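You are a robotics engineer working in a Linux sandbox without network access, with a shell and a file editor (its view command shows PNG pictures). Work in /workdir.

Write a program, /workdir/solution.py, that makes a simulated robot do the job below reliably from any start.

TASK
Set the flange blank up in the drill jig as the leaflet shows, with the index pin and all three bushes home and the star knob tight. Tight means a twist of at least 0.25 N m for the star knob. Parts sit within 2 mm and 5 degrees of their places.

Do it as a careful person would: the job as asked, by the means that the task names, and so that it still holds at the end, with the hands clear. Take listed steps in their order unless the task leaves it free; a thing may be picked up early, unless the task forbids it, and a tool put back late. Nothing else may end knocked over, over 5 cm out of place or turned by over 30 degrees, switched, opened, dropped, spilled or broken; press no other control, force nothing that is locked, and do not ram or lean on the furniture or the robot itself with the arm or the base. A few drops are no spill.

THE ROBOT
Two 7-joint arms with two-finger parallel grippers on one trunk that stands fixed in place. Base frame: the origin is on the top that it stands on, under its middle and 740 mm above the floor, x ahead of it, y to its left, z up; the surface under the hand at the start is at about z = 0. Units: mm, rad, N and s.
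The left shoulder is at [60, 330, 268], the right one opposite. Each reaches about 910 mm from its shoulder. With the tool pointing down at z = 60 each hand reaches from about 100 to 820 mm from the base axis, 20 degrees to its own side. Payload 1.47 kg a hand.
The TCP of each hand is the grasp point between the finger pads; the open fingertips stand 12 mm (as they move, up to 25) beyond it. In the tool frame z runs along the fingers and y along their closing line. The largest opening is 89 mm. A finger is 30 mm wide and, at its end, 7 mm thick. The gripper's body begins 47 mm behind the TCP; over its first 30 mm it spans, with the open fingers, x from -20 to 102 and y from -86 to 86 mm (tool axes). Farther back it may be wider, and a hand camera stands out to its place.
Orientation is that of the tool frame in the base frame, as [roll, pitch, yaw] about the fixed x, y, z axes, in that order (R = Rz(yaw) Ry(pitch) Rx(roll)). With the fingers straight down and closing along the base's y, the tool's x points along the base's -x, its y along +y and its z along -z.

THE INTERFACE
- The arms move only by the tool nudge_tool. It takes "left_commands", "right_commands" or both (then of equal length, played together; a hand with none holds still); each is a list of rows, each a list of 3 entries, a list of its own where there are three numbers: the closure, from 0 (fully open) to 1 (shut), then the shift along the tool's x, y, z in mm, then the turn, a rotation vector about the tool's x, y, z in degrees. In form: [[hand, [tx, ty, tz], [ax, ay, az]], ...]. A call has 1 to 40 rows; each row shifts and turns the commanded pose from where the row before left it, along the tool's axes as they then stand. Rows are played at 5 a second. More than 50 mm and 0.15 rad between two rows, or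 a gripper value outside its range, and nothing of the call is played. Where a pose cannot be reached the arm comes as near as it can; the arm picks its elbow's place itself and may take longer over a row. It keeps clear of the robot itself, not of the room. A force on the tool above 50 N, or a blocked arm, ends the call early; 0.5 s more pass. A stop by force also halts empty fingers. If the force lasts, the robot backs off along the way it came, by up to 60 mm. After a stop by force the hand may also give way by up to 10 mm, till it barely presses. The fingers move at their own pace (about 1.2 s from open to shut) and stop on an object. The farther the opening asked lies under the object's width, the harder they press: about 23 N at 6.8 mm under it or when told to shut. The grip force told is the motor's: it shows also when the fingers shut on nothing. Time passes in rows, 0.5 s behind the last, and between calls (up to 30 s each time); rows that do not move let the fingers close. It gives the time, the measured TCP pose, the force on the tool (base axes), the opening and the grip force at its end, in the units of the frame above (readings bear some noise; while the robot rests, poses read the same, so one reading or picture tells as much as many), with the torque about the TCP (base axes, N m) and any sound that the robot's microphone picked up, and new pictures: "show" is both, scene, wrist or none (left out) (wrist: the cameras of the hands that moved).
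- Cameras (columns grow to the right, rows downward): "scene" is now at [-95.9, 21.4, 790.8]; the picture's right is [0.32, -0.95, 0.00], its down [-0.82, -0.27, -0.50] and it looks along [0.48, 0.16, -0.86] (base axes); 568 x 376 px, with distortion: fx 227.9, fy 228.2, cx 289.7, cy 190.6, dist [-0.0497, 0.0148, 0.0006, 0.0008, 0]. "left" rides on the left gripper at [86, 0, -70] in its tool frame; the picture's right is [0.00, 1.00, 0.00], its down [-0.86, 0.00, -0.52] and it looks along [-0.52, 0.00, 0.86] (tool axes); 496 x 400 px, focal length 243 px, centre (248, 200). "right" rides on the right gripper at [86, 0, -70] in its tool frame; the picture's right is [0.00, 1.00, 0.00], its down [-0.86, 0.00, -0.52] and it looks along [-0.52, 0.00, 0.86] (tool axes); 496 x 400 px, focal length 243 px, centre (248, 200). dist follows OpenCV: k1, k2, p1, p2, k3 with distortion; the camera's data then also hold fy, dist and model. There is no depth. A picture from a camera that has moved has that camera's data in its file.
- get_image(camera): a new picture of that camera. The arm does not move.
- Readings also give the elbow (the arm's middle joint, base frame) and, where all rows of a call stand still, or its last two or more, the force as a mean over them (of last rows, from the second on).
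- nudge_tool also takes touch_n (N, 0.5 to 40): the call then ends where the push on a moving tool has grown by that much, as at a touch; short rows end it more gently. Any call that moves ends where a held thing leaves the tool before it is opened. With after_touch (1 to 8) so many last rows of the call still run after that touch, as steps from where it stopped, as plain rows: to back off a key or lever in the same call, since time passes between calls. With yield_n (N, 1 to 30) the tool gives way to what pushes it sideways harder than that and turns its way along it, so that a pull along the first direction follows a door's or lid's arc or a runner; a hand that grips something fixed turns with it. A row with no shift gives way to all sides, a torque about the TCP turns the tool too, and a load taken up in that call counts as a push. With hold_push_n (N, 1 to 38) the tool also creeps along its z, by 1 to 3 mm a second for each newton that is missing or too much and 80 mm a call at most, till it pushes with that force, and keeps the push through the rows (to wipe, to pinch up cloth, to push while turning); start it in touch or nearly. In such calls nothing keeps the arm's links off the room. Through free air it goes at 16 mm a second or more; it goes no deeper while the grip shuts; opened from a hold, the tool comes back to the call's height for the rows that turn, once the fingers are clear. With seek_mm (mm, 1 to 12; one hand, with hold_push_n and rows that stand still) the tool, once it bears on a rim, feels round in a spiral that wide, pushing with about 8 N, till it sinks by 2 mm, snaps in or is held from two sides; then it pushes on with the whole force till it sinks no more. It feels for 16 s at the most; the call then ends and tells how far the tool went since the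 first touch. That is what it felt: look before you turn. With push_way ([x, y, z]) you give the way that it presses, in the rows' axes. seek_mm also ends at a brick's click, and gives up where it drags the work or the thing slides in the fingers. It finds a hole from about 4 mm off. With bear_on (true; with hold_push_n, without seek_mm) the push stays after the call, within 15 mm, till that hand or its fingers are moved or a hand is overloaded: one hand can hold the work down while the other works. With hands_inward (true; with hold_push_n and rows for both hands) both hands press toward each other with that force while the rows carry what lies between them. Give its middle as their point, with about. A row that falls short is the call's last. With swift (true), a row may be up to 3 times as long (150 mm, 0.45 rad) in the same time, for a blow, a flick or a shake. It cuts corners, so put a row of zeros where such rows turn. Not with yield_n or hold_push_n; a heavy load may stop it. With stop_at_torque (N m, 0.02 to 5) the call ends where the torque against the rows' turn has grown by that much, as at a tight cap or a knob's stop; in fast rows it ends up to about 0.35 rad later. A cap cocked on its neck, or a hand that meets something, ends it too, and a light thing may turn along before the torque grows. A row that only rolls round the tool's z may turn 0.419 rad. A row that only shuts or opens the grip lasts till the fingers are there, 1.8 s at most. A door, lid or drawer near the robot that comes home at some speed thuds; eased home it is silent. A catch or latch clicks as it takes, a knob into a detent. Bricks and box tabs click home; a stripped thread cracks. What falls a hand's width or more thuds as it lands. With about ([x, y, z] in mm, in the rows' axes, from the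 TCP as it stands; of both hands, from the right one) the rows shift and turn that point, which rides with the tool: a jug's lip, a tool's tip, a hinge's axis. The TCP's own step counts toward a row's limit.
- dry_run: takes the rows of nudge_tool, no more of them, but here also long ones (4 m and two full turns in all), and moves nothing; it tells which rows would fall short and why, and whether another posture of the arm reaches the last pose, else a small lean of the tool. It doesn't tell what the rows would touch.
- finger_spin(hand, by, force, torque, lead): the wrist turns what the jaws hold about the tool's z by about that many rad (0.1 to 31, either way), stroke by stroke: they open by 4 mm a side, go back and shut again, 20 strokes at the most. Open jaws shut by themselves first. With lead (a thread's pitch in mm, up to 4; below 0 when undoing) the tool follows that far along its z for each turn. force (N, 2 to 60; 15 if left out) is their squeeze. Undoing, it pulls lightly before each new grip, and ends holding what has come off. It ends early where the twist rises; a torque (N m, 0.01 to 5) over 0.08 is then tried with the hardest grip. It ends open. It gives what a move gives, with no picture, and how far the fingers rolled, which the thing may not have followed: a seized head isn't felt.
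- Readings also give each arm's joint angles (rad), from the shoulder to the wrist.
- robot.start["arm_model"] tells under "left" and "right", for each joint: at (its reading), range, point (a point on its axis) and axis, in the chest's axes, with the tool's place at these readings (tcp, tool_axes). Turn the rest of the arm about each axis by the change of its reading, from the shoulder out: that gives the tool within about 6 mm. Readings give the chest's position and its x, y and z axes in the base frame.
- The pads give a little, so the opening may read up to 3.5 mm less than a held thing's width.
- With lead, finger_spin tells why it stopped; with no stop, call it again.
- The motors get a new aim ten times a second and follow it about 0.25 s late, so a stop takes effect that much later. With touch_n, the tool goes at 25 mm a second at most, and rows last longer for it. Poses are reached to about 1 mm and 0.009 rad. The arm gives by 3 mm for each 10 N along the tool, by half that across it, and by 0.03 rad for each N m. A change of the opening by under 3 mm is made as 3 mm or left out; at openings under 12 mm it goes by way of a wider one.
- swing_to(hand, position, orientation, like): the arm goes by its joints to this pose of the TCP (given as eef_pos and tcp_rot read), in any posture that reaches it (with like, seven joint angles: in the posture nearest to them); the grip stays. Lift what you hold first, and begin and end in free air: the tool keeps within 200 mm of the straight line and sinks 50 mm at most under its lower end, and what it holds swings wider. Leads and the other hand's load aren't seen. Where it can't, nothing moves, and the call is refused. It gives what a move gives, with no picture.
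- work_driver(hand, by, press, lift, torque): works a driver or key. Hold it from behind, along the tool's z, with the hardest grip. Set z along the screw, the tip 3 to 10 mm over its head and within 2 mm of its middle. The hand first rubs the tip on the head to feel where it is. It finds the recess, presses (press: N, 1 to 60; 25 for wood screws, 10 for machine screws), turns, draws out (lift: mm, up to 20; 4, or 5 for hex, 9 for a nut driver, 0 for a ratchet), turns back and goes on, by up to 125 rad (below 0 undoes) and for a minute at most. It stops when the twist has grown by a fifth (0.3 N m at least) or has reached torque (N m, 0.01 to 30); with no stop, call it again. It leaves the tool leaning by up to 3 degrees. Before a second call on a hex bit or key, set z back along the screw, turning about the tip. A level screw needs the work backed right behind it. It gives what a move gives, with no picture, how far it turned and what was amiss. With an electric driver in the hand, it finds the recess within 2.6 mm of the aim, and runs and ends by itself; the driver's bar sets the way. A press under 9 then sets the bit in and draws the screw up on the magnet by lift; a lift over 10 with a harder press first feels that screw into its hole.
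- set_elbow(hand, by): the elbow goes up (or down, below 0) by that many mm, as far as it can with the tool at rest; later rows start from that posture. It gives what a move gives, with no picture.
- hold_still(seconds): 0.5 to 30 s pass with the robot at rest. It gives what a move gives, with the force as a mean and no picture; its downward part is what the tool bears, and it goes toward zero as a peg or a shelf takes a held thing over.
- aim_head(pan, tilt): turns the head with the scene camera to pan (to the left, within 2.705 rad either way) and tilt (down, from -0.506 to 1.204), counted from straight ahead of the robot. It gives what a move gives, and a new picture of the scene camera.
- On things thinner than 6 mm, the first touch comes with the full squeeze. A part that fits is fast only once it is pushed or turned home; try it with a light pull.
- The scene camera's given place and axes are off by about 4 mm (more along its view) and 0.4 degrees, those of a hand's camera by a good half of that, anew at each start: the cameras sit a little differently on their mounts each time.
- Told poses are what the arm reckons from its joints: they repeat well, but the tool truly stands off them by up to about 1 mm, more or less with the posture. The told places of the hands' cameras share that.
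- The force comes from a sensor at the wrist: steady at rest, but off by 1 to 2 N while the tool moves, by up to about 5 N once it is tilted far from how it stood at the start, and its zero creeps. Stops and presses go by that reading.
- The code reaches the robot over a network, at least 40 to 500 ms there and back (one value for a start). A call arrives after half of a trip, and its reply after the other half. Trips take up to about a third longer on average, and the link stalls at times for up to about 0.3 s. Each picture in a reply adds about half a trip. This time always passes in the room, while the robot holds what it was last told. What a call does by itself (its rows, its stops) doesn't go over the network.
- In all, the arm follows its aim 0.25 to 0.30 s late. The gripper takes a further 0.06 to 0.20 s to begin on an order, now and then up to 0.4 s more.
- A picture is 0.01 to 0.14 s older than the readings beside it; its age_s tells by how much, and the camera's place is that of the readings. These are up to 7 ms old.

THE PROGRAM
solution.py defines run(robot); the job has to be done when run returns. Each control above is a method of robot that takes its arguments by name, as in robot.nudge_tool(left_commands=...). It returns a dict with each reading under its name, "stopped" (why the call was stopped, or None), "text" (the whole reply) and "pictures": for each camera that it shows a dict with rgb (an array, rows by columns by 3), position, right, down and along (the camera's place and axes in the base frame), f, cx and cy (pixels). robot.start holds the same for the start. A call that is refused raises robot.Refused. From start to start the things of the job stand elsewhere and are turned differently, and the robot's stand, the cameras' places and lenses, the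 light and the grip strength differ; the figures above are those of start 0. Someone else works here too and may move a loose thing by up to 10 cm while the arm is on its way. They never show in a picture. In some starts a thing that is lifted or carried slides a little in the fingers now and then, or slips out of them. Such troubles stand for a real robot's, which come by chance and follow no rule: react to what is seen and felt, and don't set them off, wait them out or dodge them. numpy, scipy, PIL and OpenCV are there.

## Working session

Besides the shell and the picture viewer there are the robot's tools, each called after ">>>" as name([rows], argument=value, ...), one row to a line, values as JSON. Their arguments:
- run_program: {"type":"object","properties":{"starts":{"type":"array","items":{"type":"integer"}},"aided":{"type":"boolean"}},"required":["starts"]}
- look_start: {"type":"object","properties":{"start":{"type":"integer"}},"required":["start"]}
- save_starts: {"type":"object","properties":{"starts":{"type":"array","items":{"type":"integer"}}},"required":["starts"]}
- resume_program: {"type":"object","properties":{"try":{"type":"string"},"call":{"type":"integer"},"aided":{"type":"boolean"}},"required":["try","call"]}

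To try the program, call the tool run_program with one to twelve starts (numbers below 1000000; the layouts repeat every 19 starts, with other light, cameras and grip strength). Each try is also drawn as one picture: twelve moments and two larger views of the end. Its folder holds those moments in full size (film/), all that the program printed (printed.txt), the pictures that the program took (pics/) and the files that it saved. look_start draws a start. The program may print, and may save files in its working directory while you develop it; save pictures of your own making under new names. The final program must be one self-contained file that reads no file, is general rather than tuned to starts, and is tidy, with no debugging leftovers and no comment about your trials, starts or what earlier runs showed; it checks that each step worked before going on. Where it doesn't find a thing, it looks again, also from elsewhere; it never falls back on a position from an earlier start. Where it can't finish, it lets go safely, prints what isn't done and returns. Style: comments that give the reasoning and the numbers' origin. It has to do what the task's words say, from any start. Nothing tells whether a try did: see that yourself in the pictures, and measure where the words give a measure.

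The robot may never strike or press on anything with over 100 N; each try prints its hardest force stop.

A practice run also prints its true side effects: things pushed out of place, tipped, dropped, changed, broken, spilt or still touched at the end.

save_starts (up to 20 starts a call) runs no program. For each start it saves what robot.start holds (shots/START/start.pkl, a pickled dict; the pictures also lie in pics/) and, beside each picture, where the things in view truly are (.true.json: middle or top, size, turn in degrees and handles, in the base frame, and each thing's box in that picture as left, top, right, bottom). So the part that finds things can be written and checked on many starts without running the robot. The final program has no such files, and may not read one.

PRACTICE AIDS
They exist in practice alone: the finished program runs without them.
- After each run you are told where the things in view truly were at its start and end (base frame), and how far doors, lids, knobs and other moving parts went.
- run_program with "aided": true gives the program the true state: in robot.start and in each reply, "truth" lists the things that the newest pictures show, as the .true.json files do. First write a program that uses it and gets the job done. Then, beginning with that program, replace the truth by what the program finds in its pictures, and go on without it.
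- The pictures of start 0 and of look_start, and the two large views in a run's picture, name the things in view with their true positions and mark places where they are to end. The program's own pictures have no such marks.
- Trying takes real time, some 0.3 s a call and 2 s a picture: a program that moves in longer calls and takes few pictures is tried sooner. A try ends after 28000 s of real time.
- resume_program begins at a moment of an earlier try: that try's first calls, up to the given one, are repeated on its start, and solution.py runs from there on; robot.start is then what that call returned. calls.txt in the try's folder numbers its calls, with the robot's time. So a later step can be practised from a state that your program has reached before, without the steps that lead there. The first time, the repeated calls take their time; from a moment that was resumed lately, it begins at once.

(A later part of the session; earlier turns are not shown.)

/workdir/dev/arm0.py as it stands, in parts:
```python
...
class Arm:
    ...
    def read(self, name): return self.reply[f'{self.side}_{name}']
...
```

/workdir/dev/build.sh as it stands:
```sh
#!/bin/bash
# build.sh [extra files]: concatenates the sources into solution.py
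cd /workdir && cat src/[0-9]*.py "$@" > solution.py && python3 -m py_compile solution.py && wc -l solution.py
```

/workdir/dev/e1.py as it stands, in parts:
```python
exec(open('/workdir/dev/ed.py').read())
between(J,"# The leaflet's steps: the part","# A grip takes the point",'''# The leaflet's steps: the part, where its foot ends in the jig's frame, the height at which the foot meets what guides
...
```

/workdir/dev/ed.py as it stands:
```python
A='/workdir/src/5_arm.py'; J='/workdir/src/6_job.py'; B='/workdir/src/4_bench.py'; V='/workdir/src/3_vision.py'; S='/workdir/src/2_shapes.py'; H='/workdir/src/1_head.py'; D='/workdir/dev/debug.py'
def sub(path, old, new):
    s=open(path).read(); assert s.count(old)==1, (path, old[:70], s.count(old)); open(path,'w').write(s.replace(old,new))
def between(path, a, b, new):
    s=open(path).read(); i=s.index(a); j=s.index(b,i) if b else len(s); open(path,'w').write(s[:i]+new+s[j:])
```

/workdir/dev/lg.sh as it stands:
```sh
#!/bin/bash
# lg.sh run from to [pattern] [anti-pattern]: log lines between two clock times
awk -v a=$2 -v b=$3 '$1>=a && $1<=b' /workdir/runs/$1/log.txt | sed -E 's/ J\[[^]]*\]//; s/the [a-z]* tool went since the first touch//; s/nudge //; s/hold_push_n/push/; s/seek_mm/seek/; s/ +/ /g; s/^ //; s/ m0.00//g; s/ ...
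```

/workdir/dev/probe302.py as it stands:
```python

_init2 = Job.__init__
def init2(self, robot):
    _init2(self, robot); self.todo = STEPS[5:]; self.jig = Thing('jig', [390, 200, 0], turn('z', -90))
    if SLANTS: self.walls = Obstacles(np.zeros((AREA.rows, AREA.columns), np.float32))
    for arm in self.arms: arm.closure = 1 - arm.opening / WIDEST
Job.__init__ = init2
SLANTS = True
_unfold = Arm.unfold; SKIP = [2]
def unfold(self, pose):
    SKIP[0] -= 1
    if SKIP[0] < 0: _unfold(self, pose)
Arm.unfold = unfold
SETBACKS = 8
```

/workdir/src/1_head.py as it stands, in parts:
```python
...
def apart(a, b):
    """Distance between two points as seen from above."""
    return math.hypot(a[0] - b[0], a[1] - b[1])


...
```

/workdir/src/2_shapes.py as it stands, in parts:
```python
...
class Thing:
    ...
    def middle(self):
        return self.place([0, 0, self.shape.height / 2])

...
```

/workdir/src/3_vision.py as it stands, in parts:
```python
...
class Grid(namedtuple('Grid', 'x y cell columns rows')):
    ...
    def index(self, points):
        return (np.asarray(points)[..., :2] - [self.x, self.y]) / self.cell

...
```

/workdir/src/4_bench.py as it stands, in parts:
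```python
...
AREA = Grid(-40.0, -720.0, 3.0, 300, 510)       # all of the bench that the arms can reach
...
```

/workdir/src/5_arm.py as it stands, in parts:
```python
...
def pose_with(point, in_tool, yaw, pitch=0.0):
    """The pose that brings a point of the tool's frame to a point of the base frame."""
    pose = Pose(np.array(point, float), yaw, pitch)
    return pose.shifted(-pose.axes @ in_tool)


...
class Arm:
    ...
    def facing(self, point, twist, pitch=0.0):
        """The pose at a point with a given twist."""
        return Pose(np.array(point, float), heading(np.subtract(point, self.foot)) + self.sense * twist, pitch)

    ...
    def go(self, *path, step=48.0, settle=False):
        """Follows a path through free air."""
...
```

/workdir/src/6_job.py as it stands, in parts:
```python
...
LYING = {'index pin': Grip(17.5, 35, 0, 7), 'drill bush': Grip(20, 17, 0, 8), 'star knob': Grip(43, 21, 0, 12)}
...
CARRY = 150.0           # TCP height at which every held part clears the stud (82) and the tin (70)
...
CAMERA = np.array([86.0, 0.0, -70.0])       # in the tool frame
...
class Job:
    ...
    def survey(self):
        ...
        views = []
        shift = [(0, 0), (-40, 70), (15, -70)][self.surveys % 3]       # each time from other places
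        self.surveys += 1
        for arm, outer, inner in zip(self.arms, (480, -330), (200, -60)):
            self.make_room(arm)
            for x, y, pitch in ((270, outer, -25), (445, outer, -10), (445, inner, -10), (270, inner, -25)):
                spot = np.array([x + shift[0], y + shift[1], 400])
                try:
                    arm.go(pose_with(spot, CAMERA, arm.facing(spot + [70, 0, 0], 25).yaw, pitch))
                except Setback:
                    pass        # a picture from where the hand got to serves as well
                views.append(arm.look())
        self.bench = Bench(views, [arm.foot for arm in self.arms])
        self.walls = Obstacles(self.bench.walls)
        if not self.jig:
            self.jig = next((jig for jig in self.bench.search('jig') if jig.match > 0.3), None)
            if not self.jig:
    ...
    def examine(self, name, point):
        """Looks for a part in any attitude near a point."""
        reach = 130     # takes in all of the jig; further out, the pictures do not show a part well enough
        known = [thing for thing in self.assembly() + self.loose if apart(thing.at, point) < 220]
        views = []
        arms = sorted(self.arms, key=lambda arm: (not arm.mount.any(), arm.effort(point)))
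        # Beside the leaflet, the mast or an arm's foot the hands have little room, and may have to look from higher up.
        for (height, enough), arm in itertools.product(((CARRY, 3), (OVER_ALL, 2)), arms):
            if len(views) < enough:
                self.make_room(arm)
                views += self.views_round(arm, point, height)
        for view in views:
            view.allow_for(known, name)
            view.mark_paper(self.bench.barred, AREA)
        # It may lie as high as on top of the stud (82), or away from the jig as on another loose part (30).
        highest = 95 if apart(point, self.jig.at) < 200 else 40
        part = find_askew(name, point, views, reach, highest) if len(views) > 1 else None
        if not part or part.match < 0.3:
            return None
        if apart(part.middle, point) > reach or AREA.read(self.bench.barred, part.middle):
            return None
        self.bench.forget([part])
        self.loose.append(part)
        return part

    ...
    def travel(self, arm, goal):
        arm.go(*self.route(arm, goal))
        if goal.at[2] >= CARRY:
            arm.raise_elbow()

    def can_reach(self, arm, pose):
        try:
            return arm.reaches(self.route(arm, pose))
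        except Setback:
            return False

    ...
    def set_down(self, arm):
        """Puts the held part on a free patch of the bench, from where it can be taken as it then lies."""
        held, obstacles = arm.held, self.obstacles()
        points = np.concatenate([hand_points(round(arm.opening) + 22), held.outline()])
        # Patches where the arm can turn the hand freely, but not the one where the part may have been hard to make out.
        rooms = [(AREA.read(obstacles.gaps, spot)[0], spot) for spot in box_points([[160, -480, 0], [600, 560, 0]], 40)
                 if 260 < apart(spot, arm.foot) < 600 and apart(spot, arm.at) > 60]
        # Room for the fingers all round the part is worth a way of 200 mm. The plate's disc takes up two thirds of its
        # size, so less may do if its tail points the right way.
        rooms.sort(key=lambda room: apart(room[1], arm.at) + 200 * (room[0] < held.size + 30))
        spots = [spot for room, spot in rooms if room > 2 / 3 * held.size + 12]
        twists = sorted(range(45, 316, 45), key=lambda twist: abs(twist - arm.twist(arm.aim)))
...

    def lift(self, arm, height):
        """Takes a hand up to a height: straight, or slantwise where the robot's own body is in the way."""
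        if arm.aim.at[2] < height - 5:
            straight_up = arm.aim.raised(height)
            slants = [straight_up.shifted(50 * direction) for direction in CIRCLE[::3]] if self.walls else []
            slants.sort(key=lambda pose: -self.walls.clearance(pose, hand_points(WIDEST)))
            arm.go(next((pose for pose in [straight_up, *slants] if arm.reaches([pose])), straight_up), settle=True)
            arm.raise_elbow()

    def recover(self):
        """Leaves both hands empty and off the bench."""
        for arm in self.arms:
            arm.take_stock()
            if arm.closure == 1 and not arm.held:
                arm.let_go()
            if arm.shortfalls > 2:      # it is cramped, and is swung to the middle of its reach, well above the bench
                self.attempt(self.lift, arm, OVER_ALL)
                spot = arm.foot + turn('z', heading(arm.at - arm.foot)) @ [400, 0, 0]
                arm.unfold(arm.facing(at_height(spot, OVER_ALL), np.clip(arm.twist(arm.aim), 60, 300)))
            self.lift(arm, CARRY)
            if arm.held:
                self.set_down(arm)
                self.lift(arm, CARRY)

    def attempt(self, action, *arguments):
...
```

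```bash
cd /workdir; W=200 N=45 dev/lg.sh 046_start302 0 640 '.' 'vote|check|fit |look' ; grep -c dry_run runs/046_start302/calls.txt
```

```text
482.4 . L 5 [189.8 -42.0 150.0] w41.6 F[0.4 -0.2 0.5] 
482.4 > fetch drill bush
482.4 > survey 
483.7 . L 29 [198.4 1.3 162.3] w41.6 F[0.3 -0.2 0.1] 
490.7 . L 27 [497.9 530.1 312.9] w41.6 F[0.0 -0.3 0.0] 
493.7 . L 7 [516.4 211.1 316.1] w41.6 F[0.0 -0.6 0.2] 
496.3 . L 5 [318.6 200.2 299.8] w41.6 F[0.2 -0.9 -0.2] 
500.7 . L 14 [280.4 620.8 318.4] w41.6 F[0.2 -0.3 0.3] 
503.0 . L set_e 0 {by: 300} [281.6 619.8 318.3] w41.6 F[0.6 -0.2 0.1] 
506.0 . R 11 [313.7 -350.4 301.0] w36.0 F[-0.5 -0.7 0.3] 
508.8 . R 5 [511.4 -360.4 315.7] w36.0 F[-0.4 -0.1 0.2] 
511.8 . R 7 [517.6 -52.6 315.8] w36.0 F[-0.2 -0.5 0.6] 
514.4 . R 5 [315.4 -44.0 300.6] w36.0 F[-0.2 -0.6 0.7] 
515.2 = survey (<jig [390.0 200.0 0.0] y-90.0>)<bush [215.1 -78.0 8.4] y-160.0 t82.0 m0.82> <washer [216.4 31.6 0.0] m0.64> <knob [563.0 -165.8 0.0] y30.0 m0.89> cpu2.0
515.2 = plan (R W(w20 p0 r0) P([199.3 -83.8 27.7] y20 p0) 42) 
515.2 > calibrate R
518.7 . R 6 [390.2 200.3 230.3] w36.0 F[0.2 0.0 0.7] 
520.8 . R 2 [390.0 199.3 139.6] w36.0 F[-0.2 -0.3 0.2] 
525.2 . R 14 [390.0 200.3 139.7] w36.0 F[0.0 -0.2 0.4] 
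529.8 . R 15 [390.5 200.5 139.8] w36.0 F[-0.1 -0.3 0.3] 
530.6 = calibrate [0.95 -0.80 -2.03 -0.18 -0.13 0.04]<jig [390.0 200.7 0.0] y-90.0> 
530.6 = plan (R W(w20 p0 r0) P([199.3 -83.8 27.7] y-160 p0) 42) 
533.7 . R 9 [198.9 -84.0 149.5] w42.0 F[-0.1 -0.1 0.1] 
534.7 . R set_e 0 {by: 300} [199.0 -84.0 149.4] w42.0 F[0.0 -0.1 0.1] 
535.5 = sight <bush [215.1 -78.0 8.4] y-160.0 t82.0 m0.75> 
536.9 . R 3 [199.4 -84.7 63.9] w42.0 F[0.0 -0.2 0.3] 
537.8 = sight <bush [215.1 -78.0 8.4] y-160.0 t82.0 m0.72> 
537.8 > pick R <bush [215.1 -78.0 8.4] y-160.0 t82.0 m0.72> W(w20 p0 r0)
538.8 . R 1 [199.0 -83.1 54.1] w42.0 F[-0.1 -0.1 0.3] 
540.9 . R 7 {touch_n: 6} [199.0 -83.3 27.5] w42.0 F[0.0 -0.1 0.2] 
542.4 . R 1 [198.7 -83.1 27.3] w19.9 F[-0.2 -0.1 0.2] 
542.4 > set_down R
546.7 . R 17 [281.1 -85.4 39.3] w19.9 F[-0.1 -0.3 -0.2] 
548.3 . R 4 {touch_n: 3} [281.2 -85.7 27.1] w19.9 F[-0.4 -0.2 0.7] | STOP row 4 (right hand): the force on the tool changed by as much as was asked
549.6 . R 1 [280.4 -86.0 27.0] w35.7 F[-0.2 -0.2 0.3] 
550.6 . R 2 [280.5 -86.1 72.3] w35.7 F[-0.2 0.0 0.2] 
550.6 = plan (R W(w20 p-56 r26) P([281.0 -95.7 28.5] y-86 p-56) 42) 
553.0 . R 8 [281.9 -95.6 150.6] w41.6 F[-1.1 0.7 -0.4] 
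553.8 = sight <bush [280.2 -68.7 8.4] y-84.0 t82.0 m0.80> 
555.4 . R 3 [281.7 -95.8 62.7] w41.6 F[-0.9 0.4 -0.5] 
556.2 = sight <bush [281.2 -68.7 8.4] y-96.0 t82.0 m0.84> 
556.2 > pick R <bush [281.2 -68.7 8.4] y-96.0 t82.0 m0.84> W(w20 p-56 r26)
557.5 . R 2 [277.7 -95.7 52.4] w41.6 F[-1.1 0.9 -0.3] 
559.6 . R 7 {touch_n: 6} [277.8 -95.6 27.8] w41.6 F[-0.7 0.9 -0.2] 
561.0 . R 1 [277.9 -95.5 27.8] w19.9 F[-0.8 1.0 0.0] 
507
```

```bash
cd /workdir; awk '$1>=556 && $1<=730' runs/046_start302/log.txt | grep -v look | cut -c1-190 | head -24; awk '{print $4}' runs/046_start302/calls.txt | uniq -c | sort -rn | head -3; grep -n "dry_run" runs/046_start302/calls.txt | sed -n '12p;200p;490p'
```

```text
 556.2    = sight <bush [281.2 -68.7 8.4] y-96.0 t82.0 m0.84>  
 556.2    > pick  R <bush [281.2 -68.7 8.4] y-96.0 t82.0 m0.84> W(w20 p-56 r26)
 557.5     . R nudge 2  [277.7 -95.7 52.4]  w41.6 F[-1.1 0.9 -0.3] J[2.5 0.1 -2.1 3.0 1.9 1.0 -2.8] 
 559.6     . R nudge 7 {'touch_n': 6} [277.8 -95.6 27.8]  w41.6 F[-0.7 0.9 -0.2] J[2.5 -0.2 -2.1 2.9 1.9 0.8 -3.0] 
 561.0     . R nudge 1  [277.9 -95.5 27.8]  w19.9 F[-0.8 1.0 0.0] J[2.5 -0.2 -2.1 2.9 1.9 0.8 -3.0] 
 561.0    > set_down  R
 561.0     !! set_down there is no room to put the drill bush down
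 615.9  . R nudge 5  [312.8 -130.7 150.9]  w19.9 F[-0.8 1.2 -0.4] J[2.5 0.7 -2.4 3.0 1.5 1.4 -2.4] 
 615.9  > set_down  R
 620.1   . R nudge 17  [278.8 -65.1 40.6]  w19.9 F[0.4 -0.3 0.0] J[2.4 0.9 -1.4 2.3 0.7 1.1 -1.2] 
 621.7   . R nudge 5 {'touch_n': 3} [279.3 -64.3 31.8]  w19.9 F[0.1 -0.2 1.0] J[2.3 0.9 -1.3 2.3 0.7 1.1 -1.2] | STOP stopped in row 5 (right hand): the force on the tool changed by as much 
 623.0   . R nudge 1  [279.3 -64.3 31.8]  w36.0 F[0.4 -0.2 0.3] J[2.3 0.9 -1.3 2.3 0.7 1.1 -1.2] 
 624.0   . R nudge 2  [278.7 -64.6 77.1]  w36.0 F[0.6 -0.2 0.2] J[2.4 0.9 -1.5 2.3 0.6 1.2 -1.2] 
 625.6  . R nudge 4  [278.7 -65.3 150.0]  w36.0 F[0.4 -0.1 0.4] J[2.5 0.9 -1.7 2.3 0.5 1.4 -1.2] 
 625.6   > fetch  drill bush
 625.6    = plan (R W(w20 p0 rNone) P([280.0 -78.0 38.0] y-90 p0) 42)  
 627.2    . R nudge 4  [279.9 -77.8 149.9]  w42.0 F[-0.3 -0.1 0.1] J[2.8 0.8 -2.0 2.6 0.8 1.1 -1.3] 
 628.1    = sight <bush [280.0 -77.2 0.0] y0.0 t0.0 m0.70>  
 629.5    . R nudge 3  [279.3 -74.9 64.8]  w42.0 F[-0.3 0.0 0.3] J[2.6 0.7 -1.7 2.6 0.9 0.9 -1.4] 
 630.3    = sight <bush [279.8 -77.6 0.0] y0.0 t0.0 m0.97>  
 630.3    > pick  R <bush [279.8 -77.6 0.0] y0.0 t0.0 m0.97> W(w20 p0 rNone)
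 631.4     . R nudge 1  [279.8 -75.7 55.5]  w42.0 F[-0.1 -0.2 0.3] J[2.6 0.6 -1.6 2.7 1.0 0.8 -1.4] 
 633.0     . R nudge 5 {'touch_n': 6} [279.7 -75.9 38.5]  w42.0 F[-0.2 -0.3 0.1] J[2.5 0.6 -1.5 2.7 1.0 0.8 -1.4] 
 634.5     . R nudge 1  [279.8 -76.1 38.5]  w19.9 F[-0.2 -0.3 0.2] J[2.5 0.6 -1.5 2.7 1.0 0.8 -1.4] 
    460 dry_run
     28 nudge_tool
     27 nudge_tool
105:105 191.7 s dry_run
481:481 579.4 s dry_run
771:771 613.1 s dry_run
```

```bash
cd /workdir; python3 - <<'EOF'
exec(open('/workdir/dev/ed.py').read())
s=open(J).read()
i=s.index("    def lift(self, arm, height):"); j=s.index("    def recover(self):")
lift=s[i:j]; s=s[:i]+s[j:]
s=s.replace("    def can_reach(self, arm, pose):", lift+"    def can_reach(self, arm, pose):")
open(J,'w').write(s)
sub(J, """        held, obstacles = arm.held, self.obstacles()
""", """        self.lift(arm, CARRY)
        held, obstacles = arm.held, self.obstacles()
""")
sub(J, """            self.lift(arm, CARRY)
            if arm.held:
                self.set_down(arm)
                self.lift(arm, CARRY)
""", """            if arm.held:
                self.set_down(arm)
            self.lift(arm, CARRY)
""")
EOF
sed -i 's/SLANTS = True/SLANTS = False/' dev/probe302.py; dev/build.sh dev/debug.py dev/probe302.py
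```

```text
1728 solution.py
```

>>> resume_program(try="041_start302", call=266)

```text
start 302: the program ran to its end; ended at 825 s after 132 calls; force stops 0; side effects: none; picture: runs/047_start302/film.png
truly, at the start (base frame, mm): flange blank middle [542.0, 573.0, 15.0], turned 64.0 degrees; jig plate middle [353.0, 391.0, 13.0], turned 100.0 degrees; drill bush middle [517.0, 150.0, 12.0], turned -91.0 degrees; drill bush middle [284.0, -116.0, 12.0], turned -174.0 degrees; drill bush middle [560.0, -267.0, 12.0], turned -53.0 degrees; index pin middle [348.0, 30.0, 22.0], turned -42.0 degrees; clamp washer middle [218.0, 32.0, 5.0], turned 18.0 degrees; star knob middle [564.0, -164.0, 14.0], turned -92.0 degrees; flange jig leaflet middle [653.0, 253.0, 133.0], turned -82.0 degrees; bush block middle [460.0, -70.0, 11.0], turned -90.0 degrees
truly, at the end (base frame, mm): flange blank middle [390.0, 200.0, 41.0], turned 19.0 degrees; jig plate middle [390.0, 184.0, 49.0], turned -90.0 degrees; drill bush middle [424.0, 181.0, 48.0], turned -92.0 degrees; drill bush middle [356.0, 181.0, 48.0], turned -1.0 degrees; drill bush middle [390.0, 239.0, 48.0], turned 112.0 degrees; index pin middle [390.0, 126.0, 44.0], turned 173.0 degrees; clamp washer middle [390.0, 201.0, 66.0], turned 4.0 degrees; star knob middle [390.0, 200.0, 85.0], turned -103.0 degrees
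Setback: the left hand did not arrive: out of reach.
Setback: the left hand did not arrive: out of reach.
Setback: the left hand did not arrive: out of reach.
Setback: the left hand did not arrive: out of reach.
The jig is set up and the star knob is tight.
clock 824.9
```

```bash
cd /workdir; awk '$1>=0' runs/047_start302/log.txt | grep -v look | cut -c1-170 | head -14
```

```text
 481.3  . L nudge 4  [189.1 -92.7 67.8]  w41.6 F[0.6 -0.2 0.6] J[2.0 0.6 -0.4 2.0 -0.7 1.3 2.5] 
 481.3  !! advance the left hand did not arrive: out of reach
 482.2  . L nudge 4  [189.3 -92.9 68.0]  w41.6 F[0.4 -0.1 0.4] J[2.0 0.6 -0.4 2.0 -0.7 1.3 2.5] 
 482.2  !! advance the left hand did not arrive: out of reach
 483.2  . L nudge 4  [189.3 -92.8 68.0]  w41.6 F[0.4 -0.2 0.4] J[2.0 0.6 -0.4 2.0 -0.7 1.3 2.5] 
 483.2  !! advance the left hand did not arrive: out of reach
 484.1  . L nudge 8  [189.3 -92.8 68.0]  w41.6 F[0.4 -0.2 0.5] J[2.0 0.6 -0.4 2.0 -0.7 1.3 2.5] 
 486.0  . L swing 0  [177.0 -52.7 310.8]  w41.6 F[0.4 -0.5 0.3] J[1.2 -0.3 0.0 2.1 0.0 1.3 1.7] 
 486.0   > fetch  drill bush
 486.0    > survey 
 492.7     . L nudge 30  [298.4 518.7 299.2]  w41.6 F[-0.2 -0.5 -0.5] J[1.5 -1.7 -0.7 1.9 -0.8 2.5 -1.5] 
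 495.3     . L nudge 5  [497.5 529.6 316.5]  w41.6 F[-0.1 -1.0 -0.3] J[1.9 -1.5 -0.8 1.4 -1.3 2.4 -1.9] 
 499.1     . L nudge 7  [515.1 212.6 315.7]  w41.6 F[0.1 -0.1 0.0] J[2.5 -1.4 -0.9 1.5 -1.2 2.3 -1.9] 
 502.5     . L nudge 5  [318.7 200.0 299.8]  w41.6 F[0.1 -0.5 -0.2] J[2.3 -1.6 -0.9 2.0 -0.7 2.2 -1.5] 
```

```bash
cd /workdir; python3 - <<'EOF'
exec(open('/workdir/dev/ed.py').read())
sub(J, "                    arm.go(pose_with(spot, CAMERA, arm.facing(spot + [70, 0, 0], 25).yaw, pitch))",
       "                    self.travel(arm, pose_with(spot, CAMERA, arm.facing(spot + [70, 0, 0], 25).yaw, pitch))")
sub(J, """        if apart(part.middle, point) > reach or AREA.read(self.bench.barred, part.middle):
""", """        # No small part fits into the plate's collar (62 high); what shows there is the blank's hub.
        in_collar = name in LYING and apart(part.middle, self.jig.at) < 20 and part.middle[2] < 62
        if in_collar or apart(part.middle, point) > reach or AREA.read(self.bench.barred, part.middle):
""")
EOF
dev/build.sh dev/debug.py; awk 'length>120' src/*.py; cat src/3_vision.py | sed -n 1,270p
```

```text
1716 solution.py
# ---------------------------------------------------------------------------------------------------------------------
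# Seeing

FITS = 0.4      # a fit that finds a smaller share of a thing's edges may be chance


class Grid(namedtuple('Grid', 'x y cell columns rows')):
    """A level raster: columns run along the base's x from `x`, rows along its y from `y`."""

    @classmethod
    def around(cls, point, reach, cell):
        half = math.ceil(reach / cell)
        return cls(point[0] - half * cell, point[1] - half * cell, cell, 2 * half + 1, 2 * half + 1)

    def index(self, points):
        return (np.asarray(points)[..., :2] - [self.x, self.y]) / self.cell

    def point(self, column, row):
        return np.array([self.x + column * self.cell, self.y + row * self.cell, 0.0])

    def read(self, image, points):
        index = np.clip(np.rint(self.index(points)).astype(int), 0, [self.columns - 1, self.rows - 1])
        return image[index[..., 1], index[..., 0]]


def fill_hull(image, points, value):
    cv2.fillConvexPoly(image, cv2.convexHull(np.rint(points * 16).astype(np.int32)), value, shift=4)


def disc(radius):
    return cv2.getStructuringElement(cv2.MORPH_ELLIPSE, (2 * round(radius) + 1,) * 2)


class View:
    """A hand camera's picture. `mount` holds that camera's offset from its told place: 3 shifts, then 3 turns."""

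    def __init__(self, picture, mount, tool_at, tool_axes, opening):
        self.mount, self.tool_at, self.tool_axes = mount, tool_at, tool_axes
        self.told_at = np.array(picture['position'], float)
        self.told_axes = Rotation.from_matrix(np.array([picture[k] for k in ('right', 'down', 'along')]).T).as_matrix()
        # The told centre counts from the picture's corner, array indices from the middle of the corner pixel.
        focal, cx, cy = picture['f'], picture['cx'] - 0.5, picture['cy'] - 0.5
        self.lens = np.array([[focal, 0, cx], [0, focal, cy], [0, 0, 1]])
        rgb = cv2.GaussianBlur(picture['rgb'].astype(np.float32), (0, 0), 0.6) + 1      # less grain, and no zeros

        gripper = np.zeros(rgb.shape[:2], np.uint8)
        gripper[-25:] = 1       # the gripper's body shows along the lower edge
        for box in finger_boxes(opening):
            fill_hull(gripper, self.project(box_points(box, 100) @ tool_axes.T + tool_at), 1)
        margin = 5 if mount.any() else 13       # an uncalibrated camera misplaces the fingers by up to 6 pixels
        self.clear = cv2.dilate(gripper, np.ones((margin, margin), np.uint8)) == 0

        # Exposure and colour cast are taken from the bench: from the green pixels in front of the robot. Its green is
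        # a fifth above its red and blue, so 8 % sets it apart from grey; 115 is its level in a well exposed picture.
        pixels = np.rint(self.project(box_points([[100, -420, 0], [650, 600, 0]], 8))).astype(int)
        sample = rgb[tuple(pixels[self.shows(pixels)].T[::-1])]
        green = sample[(sample[:, 1] > 1.08 * sample[:, ::2].max(1)) & (sample[:, 1] > 35)]
        bench = np.median(green, axis=0) if len(green) > 20 else BENCH_RGB * 115
        self.rgb = rgb * (BENCH_RGB / bench).astype(np.float32)
        r, g, b = cv2.split(self.rgb)
        light = (r + g + b) / 3
        traits = np.log(light), (g - (r + b) / 2) / (light + 0.1), (r - b) / (light + 0.1)
        self.labels = np.argmin([sum(((t - m) / s) ** 2 for t, m, s in zip(traits, *colour))
                                 for colour in COLOURS.values()], axis=0).astype(np.uint8)
        self.tops = np.zeros(light.shape, np.float32)       # the heights of the known things in the picture

    def camera(self, mount=None):
        mount = self.mount if mount is None else mount
        return (self.told_at + self.told_axes @ mount[:3],
                self.told_axes @ Rotation.from_rotvec(mount[3:], degrees=True).as_matrix())

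    def project(self, points, mount=None):
        eye, axes = self.camera(mount)
        rays = (points - eye) @ axes @ self.lens.T
        return rays[..., :2] / np.maximum(rays[..., 2:], 1e-6)

    def shows(self, pixels):
        """Which pixels are off the gripper and clear of the picture's border?"""
        index = np.clip(np.rint(pixels), -1, 9999).astype(int)
        inside = (index >= 4).all(-1) & (index < np.array(self.clear.shape[::-1]) - 4).all(-1)
        return inside & self.clear[index[..., 1] * inside, index[..., 0] * inside]

    def mask(self, colour):
        return (self.labels == list(COLOURS).index(colour)) & self.clear

    def allow_for(self, things, sought):
        """Notes where known things show. Those of the same colour as the sought part are left out of the picture."""
        names, expected = list(COLOURS), np.zeros_like(self.labels)
        solids = [(np.concatenate(thing.rims(solid)), solid.colour) for thing in things for solid in thing.shape.solids]
        for points, colour in sorted(solids, key=lambda solid: solid[0][:, 2].max()):
            fill_hull(self.tops, self.project(points), float(points[:, 2].max()))
            fill_hull(expected, self.project(points), names.index(colour))
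        # In shade the jig's base is as dark as the knob, but its red is a tenth weaker than its blue.
        base = (expected == names.index('slate')) & (self.rgb[..., 0] < 0.97 * self.rgb[..., 2])
        self.labels[base & self.mask('black')] = names.index('slate')
        alike = np.isin(expected, [names.index(solid.colour) for solid in SHAPES[sought].solids])
        self.clear &= cv2.dilate(alike.astype(np.uint8), disc(3)) == 0

    def warp(self, grid, z):
        """The map from the cells of a grid at height z to the pixels."""
        eye, axes = self.camera()
        return self.lens @ axes.T @ np.c_[[grid.cell, 0, 0], [0, grid.cell, 0], [grid.x, grid.y, z] - eye]

    def flatten(self, image, grid, z):
        """The image as it would look from straight above if all in it lay at height z."""
        warp = self.warp(grid, z)
        flat = cv2.warpPerspective(image.astype(np.float32), warp, (grid.columns, grid.rows),
                                   flags=cv2.INTER_LINEAR | cv2.WARP_INVERSE_MAP)
        depth = warp[2, 0] * np.arange(grid.columns) + warp[2, 1] * np.arange(grid.rows)[:, None] + warp[2, 2]
        return flat * (depth > 0)

    def mark_paper(self, mask, grid):
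        """Paper is as pale as steel, and is told from it by showing on a masked part of the bench."""
        covered = cv2.warpPerspective(mask, self.warp(grid, 0), self.clear.shape[::-1]) > 0
        self.labels[covered & self.mask('steel')] = PAPER


def trace_edges(view, thing, reach, others):
    """Looks for the thing's edges within `reach` pixels of where they should show.

    Returns the model points that were found, their pixels, the edges' normals there, and the number looked for.
    """
    edges = thing.edges
    local = np.concatenate([edge.points for edge in edges])
    outward = np.concatenate([edge.outward for edge in edges]) @ thing.axes.T
    weights = np.concatenate([[edge.weights] * len(edge.points) for edge in edges])
    side = np.concatenate([[edge.side] * len(edge.points) for edge in edges])
    points, eye = thing.place(local), view.camera()[0]
    pixels = view.project(points)
    along = view.project(points + 0.1 * np.cross(thing.axes[:, 2], outward)) - pixels
    normals = along[:, ::-1] * [-1, 1] / (np.linalg.norm(along, axis=1)[:, None] + 1e-9)
    wanted = view.shows(pixels) & (side * (outward * (eye - points)).sum(1) >= 0)
    for blocker in [thing, *others]:
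        wanted &= ~blocker.hides(points, eye, blocker is thing)
    local, pixels, normals, weights = local[wanted], pixels[wanted], normals[wanted], weights[wanted]

    steps = np.arange(-reach - 0.5, reach + 0.51, 0.25)
    probes = pixels[:, None] + normals[:, None] * steps[:, None]
    profile = sum(weights[:, c, None] * map_coordinates(view.rgb[..., c], [probes[..., 1], probes[..., 0]],
                                                        prefilter=False, mode='nearest') for c in range(3))
    drop = (profile[:, :-4] - profile[:, 4:]) * view.shows(probes[:, 2:-2])     # over one pixel
    best, each = drop.argmax(1), np.arange(len(drop))
    peak = np.clip(best, 1, drop.shape[1] - 2)
    before, top, after = drop[each, peak - 1], drop[each, peak], drop[each, peak + 1]
    found = (best == peak) & (top > 0.025) & (before > 0) & (after > 0)         # the grain is about 0.01
    offset = steps[2 + peak] + 0.125 * (before - after) / np.minimum(before - 2 * top + after, -1e-9)
    return local[found], (pixels + normals * offset[:, None])[found], normals[found], len(drop)


def fit_edges(thing, views, shifts, spins=(), others=(), reaches=(4, 2.5, 1.5), calibrate=False):
    """Moves a copy of the thing along `shifts` and about `spins` till its edges lie on those in the pictures.

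    With `calibrate`, the mount of the camera that took them is fitted as well. The copy's match is the share of the
    visible edge points that end within 0.8 pixels of an edge, in the worst view.
    """
    shifts, spins = np.reshape(shifts, (-1, 3)), np.reshape(spins, (-1, 3))
    count = len(shifts) + len(spins)

    def trial(values):
        return thing.moved(values[:len(shifts)] @ shifts, values[len(shifts):count] @ spins)

    def misses(values):
        moved, mount = trial(values), values[count:] if calibrate else None
        return [((view.project(moved.place(local), mount) - pixels) * normals).sum(1)
                for view, (local, pixels, normals, _) in zip(views, traces)]

    def cost(values):
        # Weak priors: what the pictures leave open stays put, and mounts are off by about 2 mm and 0.3 degrees.
        prior = values[count:] / [2, 2, 2, 0.3, 0.3, 0.3] * 0.25 if calibrate else []
        return np.concatenate([*misses(values), 0.05 * values[:count], np.tile(prior, 16)])

    for reach in reaches:
        traces = [trace_edges(view, thing, reach, others) for view in views]
        start = np.r_[np.zeros(count), views[0].mount if calibrate else []]
        values = least_squares(cost, start, loss='cauchy', f_scale=max(0.4, reach / 5), max_nfev=10).x
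        hits = [(np.abs(gaps) < 0.8).sum() for gaps in misses(values)]
        thing = trial(values)
        if calibrate:
            views[0].mount[:] = values[count:]
    thing.match = min(hit / max(trace[3], 12) for hit, trace in zip(hits, traces))
    return thing


def draw(thing, eye, grid, z):
    """What the thing should show to the eye, flattened as in View.flatten: a mask for each colour, and its outline.

    Polished steel looks bright where it mirrors the ceiling. Where it mirrors the bench, it gets no colour.
    """
    def flat(points):
        return grid.index(eye + (points - eye) * ((z - eye[2]) / (points[:, 2:] - eye[2])))

    def bright(normals):
        facing = normals @ ray
        return (facing < 0) & (ray[2] - 2 * facing * normals[..., 2] > 0)

    names = [None, 'mirror', 'hole', *COLOURS]
    canvas = np.zeros((grid.rows, grid.columns), np.uint8)
    ray = (thing.middle - eye) / np.linalg.norm(thing.middle - eye)
    eye_height = (eye - thing.at) @ thing.axes[:, 2]
    for solid in sorted(thing.shape.solids, key=lambda s: -abs((s.foot + s.top) / 2 - eye_height)):
        rims = np.array([flat(rim) for rim in thing.rims(solid)])
        colour, dull = names.index(solid.colour), solid.colour != 'steel'
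        fill_hull(canvas, rims.reshape(-1, 2), colour if dull else names.index('mirror'))
        if not dull and (wall := bright(CIRCLE @ thing.axes.T)).any():
            fill_hull(canvas, rims[:, wall].reshape(-1, 2), colour)
        if not solid.foot < eye_height < solid.top:
            end = int(eye_height > solid.top)
            shows = dull or bright(thing.axes[:, 2] * (2 * end - 1))
            fill_hull(canvas, rims[end], colour if shows else names.index('mirror'))
    for radius, mouth, facing, look in thing.shape.holes:
        if (eye_height - mouth) * facing > 0:
            dark = look == 'hole' and bright(thing.axes[:, 2] * facing)
            rim = thing.place(CIRCLE * radius + mouth * UP)
            fill_hull(canvas, flat(rim), names.index('hole' if dark else 'mirror'))
    masks = {names[label]: (canvas == label).astype(np.float32) for label in np.unique(canvas) if label > 1}
    return masks, (canvas > 0).astype(np.uint8)


def match_colours(guesses, views, reach):
    """Slides guesses at one place up to `reach` mm over the pictures, and returns the one that fits best, there.

    A pixel of the expected colour counts +1 and any other -1, so the guess that explains the most wins. The thing's
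    own colour in a band round it counts against it: a patch of something larger is not the thing.
    """
    first = guesses[0]
    cell = max(0.7, first.size / 30)        # some 60 cells across the thing, but none finer than a pixel
    margin = math.ceil(reach / cell)
    stencil = Grid.around(first.middle, 1.4 * first.size + 7, cell)
    area = Grid(stencil.x - margin * cell, stencil.y - margin * cell, cell, *[stencil.rows + 2 * margin] * 2)
    main, eyes = first.shape.body.colour, [view.camera()[0] for view in views]

    @functools.cache
    def evidence(view, colour, z):
        seen = view.clear & (view.mask(main) | (view.tops <= z))        # a higher thing may stand before it
        if main == 'steel':     # it would not show against paper
            seen &= view.labels != PAPER
        shown = view.flatten(seen & ~view.mask(main) if colour == 'hole' else seen & view.mask(colour), area, z)
        if first.name == 'drill bush':      # steel between two pieces of wood is the brush's ferrule
            wood = np.argwhere(cv2.erode(view.flatten(view.mask('wood'), area, z), disc(2 / cell)) > 0.5)
            if len(wood):
                fill_hull(shown, wood[:, ::-1], 0)
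        if (first.name, colour) == ('index pin', 'steel'):      # anything as pale but twice as wide is not its shank
            shown -= cv2.morphologyEx(shown, cv2.MORPH_OPEN, disc(10 / cell))
        return shown, view.flatten(seen, area, z)

    results = []
    for guess in guesses:
        z = round(guess.middle[2])
        score = np.zeros((2 * margin + 1,) * 2, np.float32)
        possible = 50 / cell ** 2       # counting 50 square millimetres more keeps a mere glimpse from matching well
        for view, eye in zip(views, eyes):
            masks, body = draw(guess, eye, stencil, z)
            blur = 1.0 + np.linalg.norm(eye - guess.at) / view.lens[0, 0]       # 1 mm and a pixel
            band = cv2.dilate(body, disc((blur + 4) / cell)) - cv2.dilate(body, disc(blur / cell))
            votes = -cv2.matchTemplate(evidence(view, main, z)[0], band.astype(np.float32), cv2.TM_CCORR)
            for colour, mask in masks.items():
                shown, seen = evidence(view, colour, z)
                votes += cv2.matchTemplate(2 * shown - seen, mask, cv2.TM_CCORR)
                possible += (seen[margin:-margin, margin:-margin] * mask).sum()
            # An uncalibrated camera misplaces things by about 4 mm, so its votes mostly count that far round.
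            score += votes if view.mount.any() else 0.2 * votes + 0.8 * cv2.dilate(votes, disc(4 / cell))
        _, best, _, (column, row) = cv2.minMaxLoc(score)
        results.append((best, best / possible, guess, np.array([column - margin, row - margin, 0]) * cell))
    _, match, guess, shift = max(results, key=lambda result: result[0])
    thing = guess.moved(shift)
    thing.match = match
    return thing
```

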